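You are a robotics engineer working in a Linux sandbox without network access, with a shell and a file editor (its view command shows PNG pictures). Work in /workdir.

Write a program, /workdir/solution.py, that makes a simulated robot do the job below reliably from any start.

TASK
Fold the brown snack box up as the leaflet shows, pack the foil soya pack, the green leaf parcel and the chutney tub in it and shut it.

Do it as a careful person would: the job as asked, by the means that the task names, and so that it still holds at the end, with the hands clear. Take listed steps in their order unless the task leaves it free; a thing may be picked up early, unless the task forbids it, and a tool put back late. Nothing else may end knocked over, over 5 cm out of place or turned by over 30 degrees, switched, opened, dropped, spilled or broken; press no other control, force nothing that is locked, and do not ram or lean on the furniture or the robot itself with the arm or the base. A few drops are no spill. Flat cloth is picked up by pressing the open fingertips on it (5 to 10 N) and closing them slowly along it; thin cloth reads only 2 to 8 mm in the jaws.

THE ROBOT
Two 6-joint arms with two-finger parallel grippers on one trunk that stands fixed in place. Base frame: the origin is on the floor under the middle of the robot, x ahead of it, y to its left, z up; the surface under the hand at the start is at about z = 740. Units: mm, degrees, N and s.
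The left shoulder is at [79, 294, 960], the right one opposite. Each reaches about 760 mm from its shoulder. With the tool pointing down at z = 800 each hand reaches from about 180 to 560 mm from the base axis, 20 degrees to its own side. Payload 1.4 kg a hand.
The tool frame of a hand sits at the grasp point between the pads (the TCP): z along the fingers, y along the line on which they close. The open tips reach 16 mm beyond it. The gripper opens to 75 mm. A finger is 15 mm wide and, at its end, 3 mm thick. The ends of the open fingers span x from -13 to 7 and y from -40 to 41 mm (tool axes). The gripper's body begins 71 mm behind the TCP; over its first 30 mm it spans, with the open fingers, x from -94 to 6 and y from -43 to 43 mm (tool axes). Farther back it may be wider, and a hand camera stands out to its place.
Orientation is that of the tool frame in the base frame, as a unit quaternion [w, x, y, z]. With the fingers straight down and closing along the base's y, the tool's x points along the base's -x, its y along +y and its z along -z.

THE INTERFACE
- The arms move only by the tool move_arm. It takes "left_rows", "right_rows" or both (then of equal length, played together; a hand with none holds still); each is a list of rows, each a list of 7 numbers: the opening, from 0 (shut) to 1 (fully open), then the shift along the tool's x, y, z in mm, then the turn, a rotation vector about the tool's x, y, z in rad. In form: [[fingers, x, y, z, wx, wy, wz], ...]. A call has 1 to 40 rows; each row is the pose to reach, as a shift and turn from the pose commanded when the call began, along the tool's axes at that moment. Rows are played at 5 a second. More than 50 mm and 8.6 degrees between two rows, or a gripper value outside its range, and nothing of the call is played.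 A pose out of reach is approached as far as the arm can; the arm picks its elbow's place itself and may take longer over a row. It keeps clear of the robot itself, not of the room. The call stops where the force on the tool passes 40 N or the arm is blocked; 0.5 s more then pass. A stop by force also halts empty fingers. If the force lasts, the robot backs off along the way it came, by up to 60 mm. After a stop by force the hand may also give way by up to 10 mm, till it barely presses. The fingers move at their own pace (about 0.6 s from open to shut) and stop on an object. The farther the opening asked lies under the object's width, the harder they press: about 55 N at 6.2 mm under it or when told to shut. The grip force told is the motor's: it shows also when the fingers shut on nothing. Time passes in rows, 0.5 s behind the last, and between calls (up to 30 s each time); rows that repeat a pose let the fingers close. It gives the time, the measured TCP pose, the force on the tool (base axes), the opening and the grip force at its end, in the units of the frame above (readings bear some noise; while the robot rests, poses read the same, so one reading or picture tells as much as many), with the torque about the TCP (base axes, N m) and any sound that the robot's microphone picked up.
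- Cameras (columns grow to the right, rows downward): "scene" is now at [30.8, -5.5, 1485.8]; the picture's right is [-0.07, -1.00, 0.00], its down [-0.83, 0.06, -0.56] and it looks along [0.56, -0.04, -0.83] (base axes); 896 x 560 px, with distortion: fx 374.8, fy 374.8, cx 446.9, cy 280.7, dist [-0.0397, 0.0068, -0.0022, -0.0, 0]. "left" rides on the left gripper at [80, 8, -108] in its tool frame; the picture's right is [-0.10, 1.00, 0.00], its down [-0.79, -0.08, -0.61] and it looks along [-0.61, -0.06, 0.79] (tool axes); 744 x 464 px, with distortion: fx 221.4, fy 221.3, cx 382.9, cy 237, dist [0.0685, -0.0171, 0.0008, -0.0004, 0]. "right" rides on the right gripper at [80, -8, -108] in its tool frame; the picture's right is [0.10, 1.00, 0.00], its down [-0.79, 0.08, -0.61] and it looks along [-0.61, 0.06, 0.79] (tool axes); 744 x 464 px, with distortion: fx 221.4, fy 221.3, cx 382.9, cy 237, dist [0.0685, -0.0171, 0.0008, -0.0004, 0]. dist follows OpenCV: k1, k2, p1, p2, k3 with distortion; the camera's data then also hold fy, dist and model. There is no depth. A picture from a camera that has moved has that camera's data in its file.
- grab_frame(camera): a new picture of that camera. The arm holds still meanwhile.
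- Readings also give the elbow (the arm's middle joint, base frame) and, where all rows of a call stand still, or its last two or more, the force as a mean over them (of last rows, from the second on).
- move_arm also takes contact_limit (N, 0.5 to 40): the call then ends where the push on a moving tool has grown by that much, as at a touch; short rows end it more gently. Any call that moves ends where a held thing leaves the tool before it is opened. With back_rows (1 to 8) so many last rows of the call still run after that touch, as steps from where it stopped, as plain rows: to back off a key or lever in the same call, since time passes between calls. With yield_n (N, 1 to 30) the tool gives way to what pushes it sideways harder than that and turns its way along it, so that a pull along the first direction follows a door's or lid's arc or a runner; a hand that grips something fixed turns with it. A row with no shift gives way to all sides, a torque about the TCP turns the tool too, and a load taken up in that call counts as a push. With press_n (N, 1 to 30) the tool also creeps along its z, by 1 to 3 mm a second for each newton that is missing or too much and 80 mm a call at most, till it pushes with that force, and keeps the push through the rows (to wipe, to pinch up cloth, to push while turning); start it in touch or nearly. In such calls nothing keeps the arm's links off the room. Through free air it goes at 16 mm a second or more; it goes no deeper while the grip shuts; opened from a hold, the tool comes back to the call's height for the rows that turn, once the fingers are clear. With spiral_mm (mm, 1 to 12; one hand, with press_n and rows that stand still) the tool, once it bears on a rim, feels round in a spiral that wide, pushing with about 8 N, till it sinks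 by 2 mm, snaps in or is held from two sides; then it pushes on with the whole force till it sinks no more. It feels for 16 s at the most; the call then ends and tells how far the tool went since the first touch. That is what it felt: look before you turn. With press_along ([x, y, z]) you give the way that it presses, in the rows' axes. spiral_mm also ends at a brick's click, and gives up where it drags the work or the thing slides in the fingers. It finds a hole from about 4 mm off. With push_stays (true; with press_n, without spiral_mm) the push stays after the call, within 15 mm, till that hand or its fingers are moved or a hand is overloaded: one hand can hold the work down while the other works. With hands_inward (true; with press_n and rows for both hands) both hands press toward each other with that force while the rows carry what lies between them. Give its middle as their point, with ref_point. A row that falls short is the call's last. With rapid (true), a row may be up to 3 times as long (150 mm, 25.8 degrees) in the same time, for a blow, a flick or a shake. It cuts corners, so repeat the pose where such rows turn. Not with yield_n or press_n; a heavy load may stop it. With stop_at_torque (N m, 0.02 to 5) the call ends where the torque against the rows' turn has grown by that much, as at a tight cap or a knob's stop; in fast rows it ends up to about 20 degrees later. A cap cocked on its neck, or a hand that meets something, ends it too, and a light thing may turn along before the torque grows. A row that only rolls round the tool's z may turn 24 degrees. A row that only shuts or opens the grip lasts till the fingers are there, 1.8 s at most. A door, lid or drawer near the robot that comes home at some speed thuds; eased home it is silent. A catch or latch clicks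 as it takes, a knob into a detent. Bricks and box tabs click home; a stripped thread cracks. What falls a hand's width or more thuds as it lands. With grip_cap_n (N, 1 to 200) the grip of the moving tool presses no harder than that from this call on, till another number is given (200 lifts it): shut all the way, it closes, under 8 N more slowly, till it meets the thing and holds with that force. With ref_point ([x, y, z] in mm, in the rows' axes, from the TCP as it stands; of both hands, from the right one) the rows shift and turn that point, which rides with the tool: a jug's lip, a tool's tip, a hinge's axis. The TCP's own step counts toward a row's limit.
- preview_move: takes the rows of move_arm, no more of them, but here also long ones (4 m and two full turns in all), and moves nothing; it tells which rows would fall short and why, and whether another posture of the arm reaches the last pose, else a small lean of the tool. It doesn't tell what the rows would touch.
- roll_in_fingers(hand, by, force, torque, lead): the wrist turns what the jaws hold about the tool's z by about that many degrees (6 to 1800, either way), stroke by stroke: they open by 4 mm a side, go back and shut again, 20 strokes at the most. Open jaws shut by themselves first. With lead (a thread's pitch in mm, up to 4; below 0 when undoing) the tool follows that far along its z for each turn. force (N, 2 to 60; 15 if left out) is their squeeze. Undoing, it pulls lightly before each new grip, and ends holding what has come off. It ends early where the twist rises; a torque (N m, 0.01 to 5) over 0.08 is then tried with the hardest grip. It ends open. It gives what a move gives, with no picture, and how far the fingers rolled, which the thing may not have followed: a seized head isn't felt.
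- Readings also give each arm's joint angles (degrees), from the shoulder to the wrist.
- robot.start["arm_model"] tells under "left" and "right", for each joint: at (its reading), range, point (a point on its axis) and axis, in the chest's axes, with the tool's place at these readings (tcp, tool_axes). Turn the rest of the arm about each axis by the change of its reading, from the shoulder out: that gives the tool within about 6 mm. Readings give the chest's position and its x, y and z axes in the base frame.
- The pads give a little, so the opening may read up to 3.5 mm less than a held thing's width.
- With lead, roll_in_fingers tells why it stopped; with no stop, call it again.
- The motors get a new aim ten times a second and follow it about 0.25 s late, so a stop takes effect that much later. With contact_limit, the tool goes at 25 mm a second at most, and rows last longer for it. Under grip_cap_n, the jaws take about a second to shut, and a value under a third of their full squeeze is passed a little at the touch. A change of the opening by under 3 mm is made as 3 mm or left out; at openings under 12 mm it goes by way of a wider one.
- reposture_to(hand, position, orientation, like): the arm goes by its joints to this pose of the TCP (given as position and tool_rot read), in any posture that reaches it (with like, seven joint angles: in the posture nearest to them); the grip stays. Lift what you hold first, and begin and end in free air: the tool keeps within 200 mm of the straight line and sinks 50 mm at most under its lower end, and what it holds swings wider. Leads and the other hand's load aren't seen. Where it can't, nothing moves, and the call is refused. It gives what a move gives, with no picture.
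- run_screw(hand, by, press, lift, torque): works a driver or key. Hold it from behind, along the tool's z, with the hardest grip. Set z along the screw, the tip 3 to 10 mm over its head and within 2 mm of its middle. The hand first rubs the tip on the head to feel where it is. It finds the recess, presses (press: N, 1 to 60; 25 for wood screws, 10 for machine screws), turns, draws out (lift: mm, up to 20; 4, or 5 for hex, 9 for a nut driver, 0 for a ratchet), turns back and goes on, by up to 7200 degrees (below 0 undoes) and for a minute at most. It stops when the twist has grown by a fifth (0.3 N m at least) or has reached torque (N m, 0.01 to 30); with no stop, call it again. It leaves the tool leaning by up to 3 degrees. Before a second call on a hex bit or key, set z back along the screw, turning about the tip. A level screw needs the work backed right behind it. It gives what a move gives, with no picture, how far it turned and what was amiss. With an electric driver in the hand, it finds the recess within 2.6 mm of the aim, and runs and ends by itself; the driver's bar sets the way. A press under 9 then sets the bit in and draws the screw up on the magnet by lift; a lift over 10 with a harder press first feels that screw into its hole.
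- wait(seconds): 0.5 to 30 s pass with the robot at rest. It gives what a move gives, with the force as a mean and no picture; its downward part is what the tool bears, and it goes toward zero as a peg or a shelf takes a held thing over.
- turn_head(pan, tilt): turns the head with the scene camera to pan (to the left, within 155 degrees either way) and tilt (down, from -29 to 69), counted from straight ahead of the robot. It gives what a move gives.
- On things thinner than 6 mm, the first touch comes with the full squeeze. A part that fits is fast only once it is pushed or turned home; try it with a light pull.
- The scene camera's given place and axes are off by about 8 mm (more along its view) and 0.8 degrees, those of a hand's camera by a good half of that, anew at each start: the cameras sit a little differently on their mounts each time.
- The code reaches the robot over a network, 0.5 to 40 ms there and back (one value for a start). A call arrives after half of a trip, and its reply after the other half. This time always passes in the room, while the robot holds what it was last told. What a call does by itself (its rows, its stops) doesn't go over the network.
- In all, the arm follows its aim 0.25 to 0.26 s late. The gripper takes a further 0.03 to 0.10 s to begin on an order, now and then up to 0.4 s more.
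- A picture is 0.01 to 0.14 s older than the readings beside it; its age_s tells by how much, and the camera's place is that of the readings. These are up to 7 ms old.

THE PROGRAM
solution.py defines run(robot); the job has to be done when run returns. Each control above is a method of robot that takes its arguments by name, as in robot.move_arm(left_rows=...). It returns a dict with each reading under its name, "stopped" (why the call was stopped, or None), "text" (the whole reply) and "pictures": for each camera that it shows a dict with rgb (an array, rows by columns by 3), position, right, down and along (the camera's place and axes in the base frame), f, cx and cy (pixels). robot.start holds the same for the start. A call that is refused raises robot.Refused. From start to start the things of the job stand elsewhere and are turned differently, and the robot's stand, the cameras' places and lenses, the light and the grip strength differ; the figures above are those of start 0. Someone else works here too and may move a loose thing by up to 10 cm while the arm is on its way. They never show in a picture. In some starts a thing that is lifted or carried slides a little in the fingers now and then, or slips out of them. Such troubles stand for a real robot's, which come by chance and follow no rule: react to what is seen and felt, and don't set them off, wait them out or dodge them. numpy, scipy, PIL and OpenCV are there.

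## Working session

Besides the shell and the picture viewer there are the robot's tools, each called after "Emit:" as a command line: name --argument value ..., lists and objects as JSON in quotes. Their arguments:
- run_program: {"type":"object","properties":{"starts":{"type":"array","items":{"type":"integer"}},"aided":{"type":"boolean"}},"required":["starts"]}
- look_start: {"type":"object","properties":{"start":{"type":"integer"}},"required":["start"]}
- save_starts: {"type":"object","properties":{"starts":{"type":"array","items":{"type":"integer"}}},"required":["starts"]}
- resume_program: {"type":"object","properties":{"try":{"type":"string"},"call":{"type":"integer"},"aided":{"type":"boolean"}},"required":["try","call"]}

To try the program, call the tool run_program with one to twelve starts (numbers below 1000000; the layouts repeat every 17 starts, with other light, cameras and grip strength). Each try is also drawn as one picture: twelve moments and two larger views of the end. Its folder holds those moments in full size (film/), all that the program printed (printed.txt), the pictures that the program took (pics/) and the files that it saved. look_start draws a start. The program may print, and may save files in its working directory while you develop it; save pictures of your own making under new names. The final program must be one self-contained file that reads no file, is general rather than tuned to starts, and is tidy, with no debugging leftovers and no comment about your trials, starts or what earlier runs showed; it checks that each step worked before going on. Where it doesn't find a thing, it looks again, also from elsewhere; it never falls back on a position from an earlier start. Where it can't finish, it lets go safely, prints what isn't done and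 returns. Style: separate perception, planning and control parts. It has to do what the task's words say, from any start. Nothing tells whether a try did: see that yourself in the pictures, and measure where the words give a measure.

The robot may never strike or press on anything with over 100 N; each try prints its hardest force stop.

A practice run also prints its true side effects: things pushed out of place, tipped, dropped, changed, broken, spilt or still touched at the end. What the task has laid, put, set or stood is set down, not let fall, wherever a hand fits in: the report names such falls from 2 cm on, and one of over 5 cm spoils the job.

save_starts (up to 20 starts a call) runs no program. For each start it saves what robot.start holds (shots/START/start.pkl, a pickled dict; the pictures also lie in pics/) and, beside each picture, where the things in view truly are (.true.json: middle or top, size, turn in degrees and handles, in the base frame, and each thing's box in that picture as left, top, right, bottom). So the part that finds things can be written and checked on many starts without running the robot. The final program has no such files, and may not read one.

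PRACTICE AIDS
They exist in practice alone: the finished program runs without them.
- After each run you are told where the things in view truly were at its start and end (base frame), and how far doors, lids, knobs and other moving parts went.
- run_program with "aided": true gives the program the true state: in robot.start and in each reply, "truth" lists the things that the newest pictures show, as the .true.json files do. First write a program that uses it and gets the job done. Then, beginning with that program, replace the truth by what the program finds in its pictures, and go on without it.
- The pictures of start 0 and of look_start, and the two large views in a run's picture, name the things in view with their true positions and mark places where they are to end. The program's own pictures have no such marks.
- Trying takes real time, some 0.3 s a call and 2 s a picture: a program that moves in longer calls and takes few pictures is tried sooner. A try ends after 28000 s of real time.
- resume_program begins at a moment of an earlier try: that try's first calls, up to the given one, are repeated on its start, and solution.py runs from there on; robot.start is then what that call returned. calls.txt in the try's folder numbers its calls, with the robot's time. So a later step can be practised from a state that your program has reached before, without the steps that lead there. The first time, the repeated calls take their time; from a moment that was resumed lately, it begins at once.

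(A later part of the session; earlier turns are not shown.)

```bash
cd /workdir/dev; python M.py 079
```

```text
start0 v11,11 as as [93 locate [6.7 1.5 0. ] err [ 6.2 0.3 -0.4]] p21 p39 p71 c88 s p <208 pry:20 row 13 (right ): blocked ( on something outside)>27 p <222 pry:20 row 13 (right ): blocked>72 c93 s e88 e89 e91 e92 s 419:FW89 480:FW <500 roll_fron:49 row 5 (left ): blocked>++89 BW11/28,20/-1 BW23/29,6/-1 w80/86 w92 s w90 w62 pk pk <756 INT foil soya pack has moved> pk pk [807 leaf off[37.3 -0.8]] 807:rk <812 INT green leaf parcel has moved> [821 leaf off[37.4 -0.8]] 821:rk [835 leaf off[36. 0.1]] as <844 INT green leaf parcel has moved> [853 leaf off[10.9 -1.7]] s [869 leaf off[11.1 -2.1]] pk <878 INT box has moved> [887 leaf off[10.4 -2.3]] s [909 leaf off[10.6 -0.6]] pk [919 locate unseen err [ 43.6 16.8 166.8]] <926 INT left missed its grasp> [935 leaf off[10.2 0.3]] pk <945 INT green leaf parcel has moved> [954 leaf off[10.2 0.3]] pk <963 INT green leaf parcel has moved> [972 leaf off[10.2 0.3]] pk <982 INT green leaf parcel has moved> [991 leaf off[10.2 0.3]] 991 FAILED Failed('the green leaf parcel does not get into the box') [] t=1636 @(383,-52,741,-3,t0) BW=26 FL=62 leaf(459,-35,763,t90)
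start2 v11,11 as p <90 pry:20 row 13 (right ): blocked ( on something outside)>16 p <106 pry:20 row 13 (right ): blocked ( on something outside)>27 p <123 pry:20 row 13 (right ): blocked>71 c95 s p1 p3 p23 p37 p72 c92 s e89 s e90 s e90 e91 s 467:FW89 527:FW++89 BW28,-1 s w87 s w87 w61 pk pk pk 816:SH88,91 862 DONE t=1542 @(393,-22,741,4,t0)
start3 v11,11 as as p(P28)-3 p(P28)10 p(P27)23 p(P29)29 p(P28)48 p(P33)66 s c87 p24 p41 p71 c95 e <302 INT foil soya pack has moved>-39 e88 e91 e88 s e92 s 473:FW89 528:FW++89 BW17/26,11/-2 w85 s w88 w61 pk pk pk 811:SH88,92 849 DONE t=1469 @(386,-20,741,4,t0)
start4 v11,11 as as p26 p51 p71 c87 s p23 p <213 pry:24 row 4 (right ): 40 N >INT36 p68 c <241 crease_ov:11 row 20 (right ): blocked ( on something outside)>78 c <256 crease_ov:13 stopped stopped (right ): blocked> <256 crease_ov:13 stopped (right ) blocked>85 s e88 e91 e88 e92 s 418:FW88 476:FW++ <511 roll_fron:55 row 1 (left ): held thing left tool>88 BW28,-6 w85 s w85 w62 pk [701 BW=1/16] [701 LID=51/-2] [701 ERR 5.6 -39.8 -14.2] 701:rk <711 rake:16 row 6 (right ): blocked>INT [722 BW=1/16] [722 LID=51/-2] [722 ERR -3.5 -66.5 -7.9] s(P60) <733 INT left missed its grasp> [742 BW=1/16] [742 LID=51/-2] [742 ERR -6. -66. -6.9] pk(P20) [775 LID=51/-2] [775 ERR -4. -48.2 -4.4] s <788 INT left missed its grasp> [797 LID=51/-2] [797 ERR -7.2 -60.8 -5.2] s <810 INT left missed its grasp> [819 LID=51/-2] [819 ERR -6.6 -56.1 -6.7] s <830 INT left missed its grasp> [839 LID=51/-2] [839 ERR -5.3 -59. -3.3] s <846 INT left missed its grasp> [855 LID=51/-2] [855 ERR -5.8 -80.8 -3.1] 855 FAILED Failed('there is no room to pack') [] t=1481 @(243,-138,742,0,t1) WT=81 IW=98 BW=6 LID=-2 RW=85 FL=62 tub(246,-263,757,t6) soya(345,296,750,t0) leaf(500,258,750,t0)
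start5 v11,11 as as p25 p57 c90 p18 p32 p67 c94 s e87 s e89 s e92 e91 s 421:FW++88 BW30,-3 s w87 s w87 w62 pk pk pk 693:SH88,91 741 DONE t=1306 @(386,-24,741,8,t0)
start8 v11,11 as as p(P22)8 p(P22)17 p(P22)22 p(P22)25 p(P23)28 p(P23)50 s p72 c85 p20 p32 p70 c <317 crease_ov:11 row 20 (right ): blocked ( on something outside)>76 c <335 crease_ov:11 row 20 (right ): blocked ( on something outside)>83 s e89 e91 e91 e91 s 513:FW90 567:FW80/90 616:FW80/90 672:FW80/90 717 FAILED Failed('the front wall does not lock') [] t=1225 @(399,-83,742,-27,t0) tub(380,263,750,t0) soya(487,215,750,t0) leaf(493,307,750,t0)
start10 v11,11 as as <85 INT green leaf parcel has moved> as <103 INT green leaf parcel has moved> as <117 INT green leaf parcel has moved> as <135 INT green leaf parcel has moved> as <151 INT green leaf parcel has moved> as <164 INT green leaf parcel has moved> as [183 locate unseen err [ 0.7 -1.3 -0. ]] 198:rk as p25 p <273 pry:20 row 13 (right ): 40 N >INT53 p72 c78 c98/84 [329 LFE=19/-2*] [329 ERR13.6 -0.1 -2.6] s [345 LFE=19/-2] p22 [362 LFE=19/-2] p35 [379 LFE=19/-2] p71 [391 LFE=19/-2] c82 [409 LFE=19/-2] s [425 LFE=19/-2] e89 e91 e89 e91 s 567:FW <595 roll_fron:51/release:2 row 2 (left ): held thing left tool>++88 BW27,-0 s w87 s w88 w58 pk pk pk 855:SH88,91 897 DONE t=1533 @(391,-16,741,6,t0)
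start11 v11,11 as as 112:rk 129:rk as [155 locate unseen err [ 2.1 0.2 -0.1]] p <187 pry:20 row 13 (right ): blocked ( on something outside)>21 p <204 pry:20 row 13 (right ): blocked>27 p <216 pry:20 row 13 (right ): blocked>72 c <227 crease_ov:11 row 18 (right ): 40 N >INT75 c91 s p3 p24 p61 c90 s e91 s e89 e89 s e89 s 533:FW78/90 586:FW++78/90 BW78/90,26 s w78/90 s w78/90 w78/90 pk <811 INT green leaf parcel has moved> pk <824 INT green leaf parcel has moved> pk <841 INT green leaf parcel has moved> pk <854 INT green leaf parcel has moved> pk pk pk 926:SH78/90,88 972 DONE t=1662 @(407,-19,741,6,t0) WT=81 IW=98
start13 v11,11 as as as p26 p50 p71 c90 s p23 p40 p71 c92 s e86 s e91 s e86 s e91 s 490:FW++88 BW28,0 s w87 s w89 w60 pk pk pk 773:SH88,91 815 DONE t=1463 @(387,-20,741,6,t0) WT=80 IW=99
start14 v11,11 as 86:rk 103:rk 120:rk as <145 INT green leaf parcel has moved> as as(P32) p <204 pry:20 row 14 (right ): blocked ( on something outside)>23 p <221 pry:20 row 13 (right ): blocked>31 p <238 pry:20 row 13 (right ): blocked>73 c92 s p24 p61 c84 s e88 e91 e90 e91 s 496:FW <523 roll_fron:50 left row 1 (row 1: arm can't take that pose from this posture; short by 0.0 mm a> <524 roll_fron:50 row 8 (right ): 43 N >INT90 539:FW++89 BW18,-5 w0/14 s [663 RW=0/14] w87 w63 pk pk pk 805:SH87,91 850 DONE t=1481 @(386,-18,741,7,t0) WT=81 IW=98
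```

```bash
cd /workdir; ls; wc -l src/*; cd dev; python M.py 079
```

```text
dev
pics
runs
shots
solution.py
src
start0
  373 src/a_geometry.py
  371 src/b_perception.py
  324 src/c_planning.py
  401 src/d_manoeuvres.py
  250 src/e_control.py
  267 src/f_job.py
 1986 total
start0 v11,11 as as [93 locate [6.7 1.5 0. ] err [ 6.2 0.3 -0.4]] p21 p39 p71 c88 s p <208 pry:20 row 13 (right ): blocked ( on something outside)>27 p <222 pry:20 row 13 (right ): blocked>72 c93 s e88 e89 e91 e92 s 419:FW89 480:FW <500 roll_fron:49 row 5 (left ): blocked>++89 BW11/28,20/-1 BW23/29,6/-1 w80/86 w92 s w90 w62 pk pk <756 INT foil soya pack has moved> pk pk [807 leaf off[37.3 -0.8]] 807:rk <812 INT green leaf parcel has moved> [821 leaf off[37.4 -0.8]] 821:rk [835 leaf off[36. 0.1]] as <844 INT green leaf parcel has moved> [853 leaf off[10.9 -1.7]] s [869 leaf off[11.1 -2.1]] pk <878 INT box has moved> [887 leaf off[10.4 -2.3]] s [909 leaf off[10.6 -0.6]] pk [919 locate unseen err [ 43.6 16.8 166.8]] <926 INT left missed its grasp> [935 leaf off[10.2 0.3]] pk <945 INT green leaf parcel has moved> [954 leaf off[10.2 0.3]] pk <963 INT green leaf parcel has moved> [972 leaf off[10.2 0.3]] pk <982 INT green leaf parcel has moved> [991 leaf off[10.2 0.3]] 991 FAILED Failed('the green leaf parcel does not get into the box') [] t=1636 @(383,-52,741,-3,t0) BW=26 FL=62 leaf(459,-35,763,t90)
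start2 v11,11 as p <90 pry:20 row 13 (right ): blocked ( on something outside)>16 p <106 pry:20 row 13 (right ): blocked ( on something outside)>27 p <123 pry:20 row 13 (right ): blocked>71 c95 s p1 p3 p23 p37 p72 c92 s e89 s e90 s e90 e91 s 467:FW89 527:FW++89 BW28,-1 s w87 s w87 w61 pk pk pk 816:SH88,91 862 DONE t=1542 @(393,-22,741,4,t0)
start3 v11,11 as as p(P28)-3 p(P28)10 p(P27)23 p(P29)29 p(P28)48 p(P33)66 s c87 p24 p41 p71 c95 e <302 INT foil soya pack has moved>-39 e88 e91 e88 s e92 s 473:FW89 528:FW++89 BW17/26,11/-2 w85 s w88 w61 pk pk pk 811:SH88,92 849 DONE t=1469 @(386,-20,741,4,t0)
start4 v11,11 as as p26 p51 p71 c87 s p23 p <213 pry:24 row 4 (right ): 40 N >INT36 p68 c <241 crease_ov:11 row 20 (right ): blocked ( on something outside)>78 c <256 crease_ov:13 stopped stopped (right ): blocked> <256 crease_ov:13 stopped (right ) blocked>85 s e88 e91 e88 e92 s 418:FW88 476:FW++ <511 roll_fron:55 row 1 (left ): held thing left tool>88 BW28,-6 w85 s w85 w62 pk [701 BW=1/16] [701 LID=51/-2] [701 ERR 5.6 -39.8 -14.2] 701:rk <711 rake:16 row 6 (right ): blocked>INT [722 BW=1/16] [722 LID=51/-2] [722 ERR -3.5 -66.5 -7.9] s(P60) <733 INT left missed its grasp> [742 BW=1/16] [742 LID=51/-2] [742 ERR -6. -66. -6.9] pk(P20) [775 LID=51/-2] [775 ERR -4. -48.2 -4.4] s <788 INT left missed its grasp> [797 LID=51/-2] [797 ERR -7.2 -60.8 -5.2] s <810 INT left missed its grasp> [819 LID=51/-2] [819 ERR -6.6 -56.1 -6.7] s <830 INT left missed its grasp> [839 LID=51/-2] [839 ERR -5.3 -59. -3.3] s <846 INT left missed its grasp> [855 LID=51/-2] [855 ERR -5.8 -80.8 -3.1] 855 FAILED Failed('there is no room to pack') [] t=1481 @(243,-138,742,0,t1) WT=81 IW=98 BW=6 LID=-2 RW=85 FL=62 tub(246,-263,757,t6) soya(345,296,750,t0) leaf(500,258,750,t0)
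start5 v11,11 as as p25 p57 c90 p18 p32 p67 c94 s e87 s e89 s e92 e91 s 421:FW++88 BW30,-3 s w87 s w87 w62 pk pk pk 693:SH88,91 741 DONE t=1306 @(386,-24,741,8,t0)
start8 v11,11 as as p(P22)8 p(P22)17 p(P22)22 p(P22)25 p(P23)28 p(P23)50 s p72 c85 p20 p32 p70 c <317 crease_ov:11 row 20 (right ): blocked ( on something outside)>76 c <335 crease_ov:11 row 20 (right ): blocked ( on something outside)>83 s e89 e91 e91 e91 s 513:FW90 567:FW80/90 616:FW80/90 672:FW80/90 717 FAILED Failed('the front wall does not lock') [] t=1225 @(399,-83,742,-27,t0) tub(380,263,750,t0) soya(487,215,750,t0) leaf(493,307,750,t0)
start10 v11,11 as as <85 INT green leaf parcel has moved> as <103 INT green leaf parcel has moved> as <117 INT green leaf parcel has moved> as <135 INT green leaf parcel has moved> as <151 INT green leaf parcel has moved> as <164 INT green leaf parcel has moved> as [183 locate unseen err [ 0.7 -1.3 -0. ]] 198:rk as p25 p <273 pry:20 row 13 (right ): 40 N >INT53 p72 c78 c98/84 [329 LFE=19/-2*] [329 ERR13.6 -0.1 -2.6] s [345 LFE=19/-2] p22 [362 LFE=19/-2] p35 [379 LFE=19/-2] p71 [391 LFE=19/-2] c82 [409 LFE=19/-2] s [425 LFE=19/-2] e89 e91 e89 e91 s 567:FW <595 roll_fron:51/release:2 row 2 (left ): held thing left tool>++88 BW27,-0 s w87 s w88 w58 pk pk pk 855:SH88,91 897 DONE t=1533 @(391,-16,741,6,t0)
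start11 v11,11 as as 112:rk 129:rk as [155 locate unseen err [ 2.1 0.2 -0.1]] p <187 pry:20 row 13 (right ): blocked ( on something outside)>21 p <204 pry:20 row 13 (right ): blocked>27 p <216 pry:20 row 13 (right ): blocked>72 c <227 crease_ov:11 row 18 (right ): 40 N >INT75 c91 s p3 p24 p61 c90 s e91 s e89 e89 s e89 s 533:FW78/90 586:FW++78/90 BW78/90,26 s w78/90 s w78/90 w78/90 pk <811 INT green leaf parcel has moved> pk <824 INT green leaf parcel has moved> pk <841 INT green leaf parcel has moved> pk <854 INT green leaf parcel has moved> pk pk pk 926:SH78/90,88 972 DONE t=1662 @(407,-19,741,6,t0) WT=81 IW=98
start13 v11,11 as as as p26 p50 p71 c90 s p23 p40 p71 c92 s e86 s e91 s e86 s e91 s 490:FW++88 BW28,0 s w87 s w89 w60 pk pk pk 773:SH88,91 815 DONE t=1463 @(387,-20,741,6,t0) WT=80 IW=99
start14 v11,11 as 86:rk 103:rk 120:rk as <145 INT green leaf parcel has moved> as as(P32) p <204 pry:20 row 14 (right ): blocked ( on something outside)>23 p <221 pry:20 row 13 (right ): blocked>31 p <238 pry:20 row 13 (right ): blocked>73 c92 s p24 p61 c84 s e88 e91 e90 e91 s 496:FW <523 roll_fron:50 left row 1 (row 1: arm can't take that pose from this posture; short by 0.0 mm a> <524 roll_fron:50 row 8 (right ): 43 N >INT90 539:FW++89 BW18,-5 w0/14 s [663 RW=0/14] w87 w63 pk pk pk 805:SH87,91 850 DONE t=1481 @(386,-18,741,7,t0) WT=81 IW=98
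```

```bash
cd /workdir/src; cat a_geometry.py
```

```text
"""Fold a snack box from its flat blank, pack three items in it and shut it.

The file has five parts: geometry (poses, the arms, the box), perception, planning, control and
the job itself. Units are mm, degrees and N.
"""
import re
from contextlib import suppress
from functools import cached_property, lru_cache
from itertools import product

import cv2
import numpy as np
from scipy.ndimage import map_coordinates
from scipy.spatial.transform import Rotation

# ======================================================================================
# Geometry: poses, arm kinematics and the model of the box
# ======================================================================================

X, Y, Z = np.eye(3)
HANDS = ("left", "right")
SIDE = {"left": 1, "right": -1}
OTHER = {"left": "right", "right": "left"}
TABLE_Z = 740.0
JAW_SPAN = 75.0
TIP_LENGTH = 16.0


class Failed(Exception):
    """A step of the job could not be done."""


def unit(vectors):
    vectors = np.asarray(vectors, float)
    return vectors / (np.linalg.norm(vectors, axis=-1, keepdims=True) + 1e-12)


def dot(first, second):
    return np.sum(first * second, -1, keepdims=True)


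def sin(degrees):
    return np.sin(np.radians(degrees))


def cos(degrees):
    return np.cos(np.radians(degrees))


def acos(ratio):
    return np.degrees(np.arccos(np.clip(ratio, -1, 1)))


def atan2(y, x):
    return np.degrees(np.arctan2(y, x))


def wrap(degrees, period=360):
    return (degrees + period / 2) % period - period / 2


def rotation(axis, degrees=1.0):
    return cv2.Rodrigues(np.radians(np.asarray(axis, float) * degrees))[0]


class Pose:
    """A rigid transform. Calling it maps points; `@` composes."""

    def __init__(self, p=(0, 0, 0), R=None):
        self.p = np.array(p, float)
        self.R = np.eye(3) if R is None else R

    def __call__(self, points):
        return np.asarray(points, float) @ self.R.T + self.p

    def __matmul__(self, other):
        return Pose(self(other.p), self.R @ other.R)

    def inverse(self):
        return Pose(-self.R.T @ self.p, self.R.T)

    def shifted(self, shift):
        return Pose(self.p + shift, self.R)

    def nudged(self, step):
        """This pose after a shift and a turn along its own axes."""
        return self @ Pose(step[:3], rotation(step[3:]))

    def step_to(self, other):
        turn = Rotation.from_matrix(self.R.T @ other.R).as_rotvec()
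        return np.r_[self.R.T @ (other.p - self.p), np.degrees(turn)]

    @property
    def yaw(self):
        return atan2(self.R[1, 0], self.R[0, 0])


def on_table(x, y, yaw):
    return Pose((x, y, TABLE_Z), rotation(Z, yaw))


def turn_about(point, axis, degrees):
    R = rotation(axis, degrees)
    return Pose(point - R @ np.asarray(point, float), R)


class Block:
    """A cuboid, given by the pose of its middle and its size."""

    def __init__(self, pose, size):
        self.pose, self.size = pose, np.array(size, float)

    def distances(self, points):
        """Below 0 for points inside."""
        outside = np.abs(self.pose.inverse()(points)) - self.size / 2
        return np.linalg.norm(np.maximum(outside, 0), axis=-1) + np.minimum(outside.max(-1), 0)

    @property
    def outline(self):
        return self.pose(self.size / 2 * list(product((-1, -0.5, 0, 0.5, 1), (-1, 0, 1), [0])))


# ---- the arms ----
# These functions take one pose or a stack of them.

JOINT_RANGE = np.array([[-148, 173], [-88, 118], [2, 175], [-88, 88], [2, 178], [-118, 118]])
JOINT_STIFFNESS = np.array([80, 80, 80, 10, 10, 10.0])  # N m / rad
UPPER_ARM, FOREARM, WRIST_LINK, ELBOW_BEND = 264.0, 252.2, 74.0, 13.77
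WRIST_IN_TOOL = np.array([-44.0, 0.0, -166.3])


def arm_root(hand):
    return np.array([60.0, 300.0 * SIDE[hand], 960.0])


def arm_chain(hand, joints):
    """The tool's pose, and a point on and the direction of each joint's axis."""
    side, q = SIDE[hand], np.transpose(joints)[..., None]
    radial, lateral = X * cos(q[0]) - side * Y * sin(q[0]), Y * cos(q[0]) + side * X * sin(q[0])

    def link(pitch):
        return radial * sin(pitch) + Z * cos(pitch)

    shoulder = arm_root(hand) + 20 * radial
    elbow = shoulder + UPPER_ARM * link(q[1])
    knuckle = elbow + FOREARM * link(q[1] + q[2] - ELBOW_BEND)
    ahead, across = link(q[1] + q[2] + q[3]), link(q[1] + q[2] + q[3] + 90)
    wrist = knuckle + WRIST_LINK * ahead
    swing, roll = side * (90 - q[4]), -side * q[5]
    sideways, fingers = lateral * cos(swing) + ahead * sin(swing), ahead * cos(swing) - lateral * sin(swing)
    R = np.stack([across * cos(roll) + sideways * sin(roll), sideways * cos(roll) - across * sin(roll), fingers], -1)
    points = np.stack(np.broadcast_arrays(arm_root(hand), shoulder, elbow, knuckle, wrist, wrist), -2)
    axes = np.stack(np.broadcast_arrays(-side * Z, lateral, lateral, lateral, -side * across, -side * fingers), -2)
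    return Pose(wrist - R @ WRIST_IN_TOOL, R), points, axes


def arm_joints(hand, tool, offsets=0.0):
    """The joint readings for a tool pose, and how far they stay inside the arm's limits."""
    side = SIDE[hand]
    wrist = tool.p + tool.R @ WRIST_IN_TOOL - arm_root(hand)
    heading = atan2(wrist[..., 1:2], wrist[..., :1])
    radial, lateral = X * cos(heading) + Y * sin(heading), Y * cos(heading) - X * sin(heading)
    fingers = tool.R[..., 2]
    pitch = atan2(dot(fingers, radial), fingers[..., 2:]) % 360
    reach, height = dot(wrist, radial) - WRIST_LINK * sin(pitch) - 20, wrist[..., 2:] - WRIST_LINK * cos(pitch)
    span = np.hypot(reach, height)
    shoulder = 90 - atan2(height, reach) - acos((UPPER_ARM**2 + span**2 - FOREARM**2) / (2 * UPPER_ARM * span))
    elbow = 180 + ELBOW_BEND - acos((UPPER_ARM**2 + FOREARM**2 - span**2) / (2 * UPPER_ARM * FOREARM))
    across = radial * cos(pitch) - Z * sin(pitch)
    q = np.concatenate([-side * heading, shoulder, elbow, pitch - shoulder - elbow,
                        90 + side * (90 - acos(dot(fingers, lateral))),
                        side * atan2(dot(across, tool.R[..., 1]), dot(across, tool.R[..., 0]))], -1) - offsets
    margins = [q - JOINT_RANGE[:, 0], JOINT_RANGE[:, 1] - q, (UPPER_ARM + FOREARM - span) / 2]
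    return q, np.concatenate(margins, -1).min(-1)


def load_strain(hand, joints, point, force, moment):
    """The degrees by which the joints give when a point of the tool exerts a force and a moment (N m)."""
    tool, points, axes = arm_chain(hand, joints)
    place = tool.p + (tool.R @ point[..., None])[..., 0]
    moments = np.cross(place[..., None, :] - points, force[..., None, :]) / 1000 + moment[..., None, :]
    return np.degrees(np.sum(moments * axes, -1) / JOINT_STIFFNESS)


# ---- the box ----
# Its frame lies on the table under the middle of the base: u across the box toward its left side,
# v toward the front wall, z up.

CARD = 3.0
SIDE_U, SIDE_EDGE, EAR_V, EAR_END = 86.7, 139.1, 88.0, 148.1
WALL_V, WALL_TOP_V, INNER_V, INNER_END = 91.5, 144.5, 151.5, 202.5
LID_V, FLAP_V, FLAP_END, WING_U, WING_EDGE = -145.0, -317.5, -361.3, 82.0, 126.7

HALF_OUTLINE = [(30.5, 202.4), (32, 205.4), (62, 205.4), (63.5, 202.4), (80.9, 202.4), (83.7, 151.5),
                (89.5, 148.1), (127.3, 148.1), (137.3, 128), (137.3, 89), (139.1, 88), (139.1, -88), (137.2, -89),
                (137.2, -128), (127.3, -148.1), (100, -148.1), (90, -149), (98.9, -158.1), (109, -169),
                (119, -184.7), (126.7, -200.3), (126.7, -292.8), (84.1, -309.4), (76.9, -317.4), (65.4, -361.3)]
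OUTLINE = np.array(HALF_OUTLINE + [(-u, v) for u, v in HALF_OUTLINE[::-1]], float)


def outline_samples(spacing=4.0):
    """Points along the straight stretches of the blank's outline, with their outward normals."""
    points, normals = [], []
    for a, b in zip(OUTLINE, np.roll(OUTLINE, -1, 0)):
        length, along = np.linalg.norm(b - a), unit(b - a)
        if length > 14:
            for s in np.linspace(3, length - 3, int(length / spacing)):
                points.append([*(a + s * along), 0])
                normals.append([-along[1], along[0], 0])
    return np.array(points), np.array(normals)


class Panel:
    """A flat part of the blank that turns about a crease on its parent."""

    def __init__(self, parent, crease, heading, corners):
        self.parent = parent
        self.crease = Pose((*crease, 0), rotation(Z, heading))  # x leads out along the unfolded panel
        self.corners = np.array([(u, v, CARD / 2) for u, v in corners], float)
        self.length = self.crease.inverse()(self.corners)[:, 0].max()
        normals = unit(np.cross(np.roll(self.corners, -1, 0) - self.corners, Z))
        self.normals = normals * np.sign(np.sum(normals * (self.corners - self.corners.mean(0)), 1))[:, None]
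        edges = np.c_[self.normals, -np.sum(self.corners * self.normals, 1)]
        self.planes = np.vstack([[0, 0, 1, -CARD / 2], np.resize(edges, (6, 4))])  # its own, then those of its edges


def make_panels():
    def strip(v0, half0, v1, half1):
        return [(half0, v0), (half1, v1), (-half1, v1), (-half0, v0)]

    panels = {
        "base": Panel(None, (0, 0), 0, strip(-WALL_V, SIDE_U, WALL_V, SIDE_U)),
        "front wall": Panel("base", (0, WALL_V), 90, strip(WALL_V, 88, WALL_TOP_V, 88)),
        "wall top": Panel("front wall", (0, WALL_TOP_V), 90, strip(WALL_TOP_V, 84, INNER_V, 84)),
        "inner wall": Panel("wall top", (0, INNER_V), 90, strip(INNER_V, 83.7, INNER_END, 81)),
        "back wall": Panel("base", (0, -WALL_V), -90, strip(-WALL_V, 86.7, LID_V, 86.7)),
        "lid": Panel("back wall", (0, LID_V), -90, strip(LID_V, WING_U, FLAP_V, WING_U)),
        "flap": Panel("lid", (0, FLAP_V), -90, strip(FLAP_V, 77, FLAP_END, 65.4)),
    }
    wing = [(WING_U, -150), (99, -158), (119, -185), (WING_EDGE, -200), (WING_EDGE, -293), (WING_U, -310)]
    ear = [(89.5, EAR_V), (137.3, EAR_V), (137.3, 128), (127.3, EAR_END), (89.5, EAR_END)]
    for name, sign in (("left", 1), ("right", -1)):
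        heading = 90 - 90 * sign
        side = [(SIDE_U, EAR_V), (SIDE_EDGE, EAR_V), (SIDE_EDGE, -EAR_V), (SIDE_U, -EAR_V)]
        panels[name + " side"] = Panel("base", (sign * SIDE_U, 0), heading, np.multiply(side, [sign, 1]))
        panels[name + " wing"] = Panel("lid", (sign * WING_U, -246), heading, np.multiply(wing, [sign, 1]))
        for end, way in (("front", 1), ("back", -1)):
            panels[f"{name} {end} ear"] = Panel(name + " side", (sign * 113.4, way * EAR_V), 90 * way,
                                                np.multiply(ear, [sign, way]))
    return panels


PANELS = make_panels()
SIDES = ("right side", "left side")
FRONT_STRIP = ("front wall", "wall top", "inner wall")
LID_PARTS = ("back wall", "lid", "flap", "left wing", "right wing")


def carried_by(names):
    """These panels and all that hang on them."""
    children = [name for name, panel in PANELS.items() if panel.parent in names]
    return [*names, *carried_by(children)] if children else list(names)


@lru_cache(maxsize=20000)
def folded_panel(name, angles):
    """A panel's placement, planes and corners in the box's frame, for the creases from it down to the base."""
    panel, placement = PANELS[name], Pose()
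    if panel.parent:
        fold = turn_about(panel.crease(CARD / 2 * Z), -panel.crease.R[:, 1], angles[0])
        placement = folded_panel(panel.parent, angles[1:])[0] @ fold
    normals = panel.planes[:, :3] @ placement.R.T
    return placement, np.c_[normals, panel.planes[:, 3] - normals @ placement.p], placement(panel.corners)


class Box:
    """Where the box lies and how far each of its creases is folded."""

    def __init__(self, pose, angles=None):
        self.pose = pose
        self.angles = {**dict.fromkeys(PANELS, 0.0), **(angles or {})}

    def folded(self, angles):
        return Box(self.pose, {**self.angles, **angles})

    def moved(self, pose):
        return Box(pose, self.angles)

    def lineage(self, name):
        return () if name == "base" else (self.angles[name], *self.lineage(PANELS[name].parent))

    def placement(self, name):
        """Maps points of the flat blank on this panel to where they are now."""
        return self.pose @ folded_panel(name, self.lineage(name))[0]

    def crease(self, name, along=0.0):
        """The frame of a panel's crease, fixed to its parent: x outward, y along it, z to the inside."""
        return self.placement(PANELS[name].parent) @ PANELS[name].crease @ Pose(along * Y)

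    def corners(self, name):
        return self.placement(name)(PANELS[name].corners)

    @cached_property
    def parts(self):
        return [folded_panel(name, self.lineage(name)) for name in PANELS]

    @cached_property
    def raised(self):
        """For each panel, whether it stands off the table."""
        return np.array([corners[:, 2].max() > 8 for _, _, corners in self.parts])

    @property
    def landmarks(self):
        """Points a little inside the base, and the lid if that lies flat, at which no table should be seen."""
        flat = [name for name, raised in zip(PANELS, self.raised) if name in ("base", "lid") and not raised]
        rings = [0.85 * corners + 0.15 * corners.mean(0) for corners in map(self.corners, flat)]
        return np.vstack([np.linspace(ring, np.roll(ring, 1, 0), 10, endpoint=False).reshape(-1, 3) for ring in rings])

    def offsets(self, points):
        """For each panel and point: its height over the panel, then how far it is beyond each edge."""
        planes = np.array([planes for _, planes, _ in self.parts])
        return planes[..., :3] @ self.pose.inverse()(points).T + planes[..., 3:]

    def distances(self, points):
        """From each panel to each point."""
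        offsets = self.offsets(points)
        return np.hypot(offsets[:, 0], np.maximum(offsets[:, 1:].max(1), 0)) - CARD / 2


class Rim:
    """Points along the edges and creases of all panels."""

    def __init__(self, spacing):
        rows, self.names = [], []
        for name, panel in PANELS.items():
            hinges = [child.crease.inverse() for child in PANELS.values() if child.parent == name]
            for a, b, normal in zip(panel.corners, np.roll(panel.corners, -1, 0), panel.normals):
                count = int(np.linalg.norm(b - a) / spacing)
                if all(abs(hinge((a + b) / 2)[0]) > 1 for hinge in hinges):
                    on_crease = abs(panel.crease.inverse()((a + b) / 2)[0]) < 1
                    rows += [(a + (k + 0.5) / count * (b - a), unit(b - a), normal, on_crease) for k in range(count)]
                    self.names += [name] * count
        self.points, self.along, self.outward, self.on_crease = map(np.array, zip(*rows))
        self.owner = np.array([list(PANELS).index(name) for name in self.names])

    def of(self, box):
        """The points on a box, with the directions along the edge and out of the panel."""
        R = box.pose.R @ np.array([placement.R for placement, _, _ in box.parts])
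        p = box.pose([placement.p for placement, _, _ in box.parts])
        points, along, outward = np.einsum("nij,knj->kni", R[self.owner], [self.points, self.along, self.outward])
        return points + p[self.owner], along, outward


COARSE_RIM = Rim(22.0)


# ---- the things to pack ----

ITEM_HEIGHT = 21.0
TUB, SOYA, LEAF = "chutney tub", "foil soya pack", "green leaf parcel"
ITEM_SIZES = {TUB: (48.0, 48.0), SOYA: (106.0, 54.0), LEAF: (110.0, 40.0)}


class Item(Block):
    """One of the things to pack. Its foot is the pose under its middle, x along its length."""

    def __init__(self, name, foot):
        super().__init__(foot.shifted(ITEM_HEIGHT / 2 * Z), (*ITEM_SIZES[name], ITEM_HEIGHT))
        self.name, self.foot, self.width = name, foot, ITEM_SIZES[name][1]

    @property
    def landmarks(self):
        return Block(self.pose, self.size - [26, 18, 0]).outline
```

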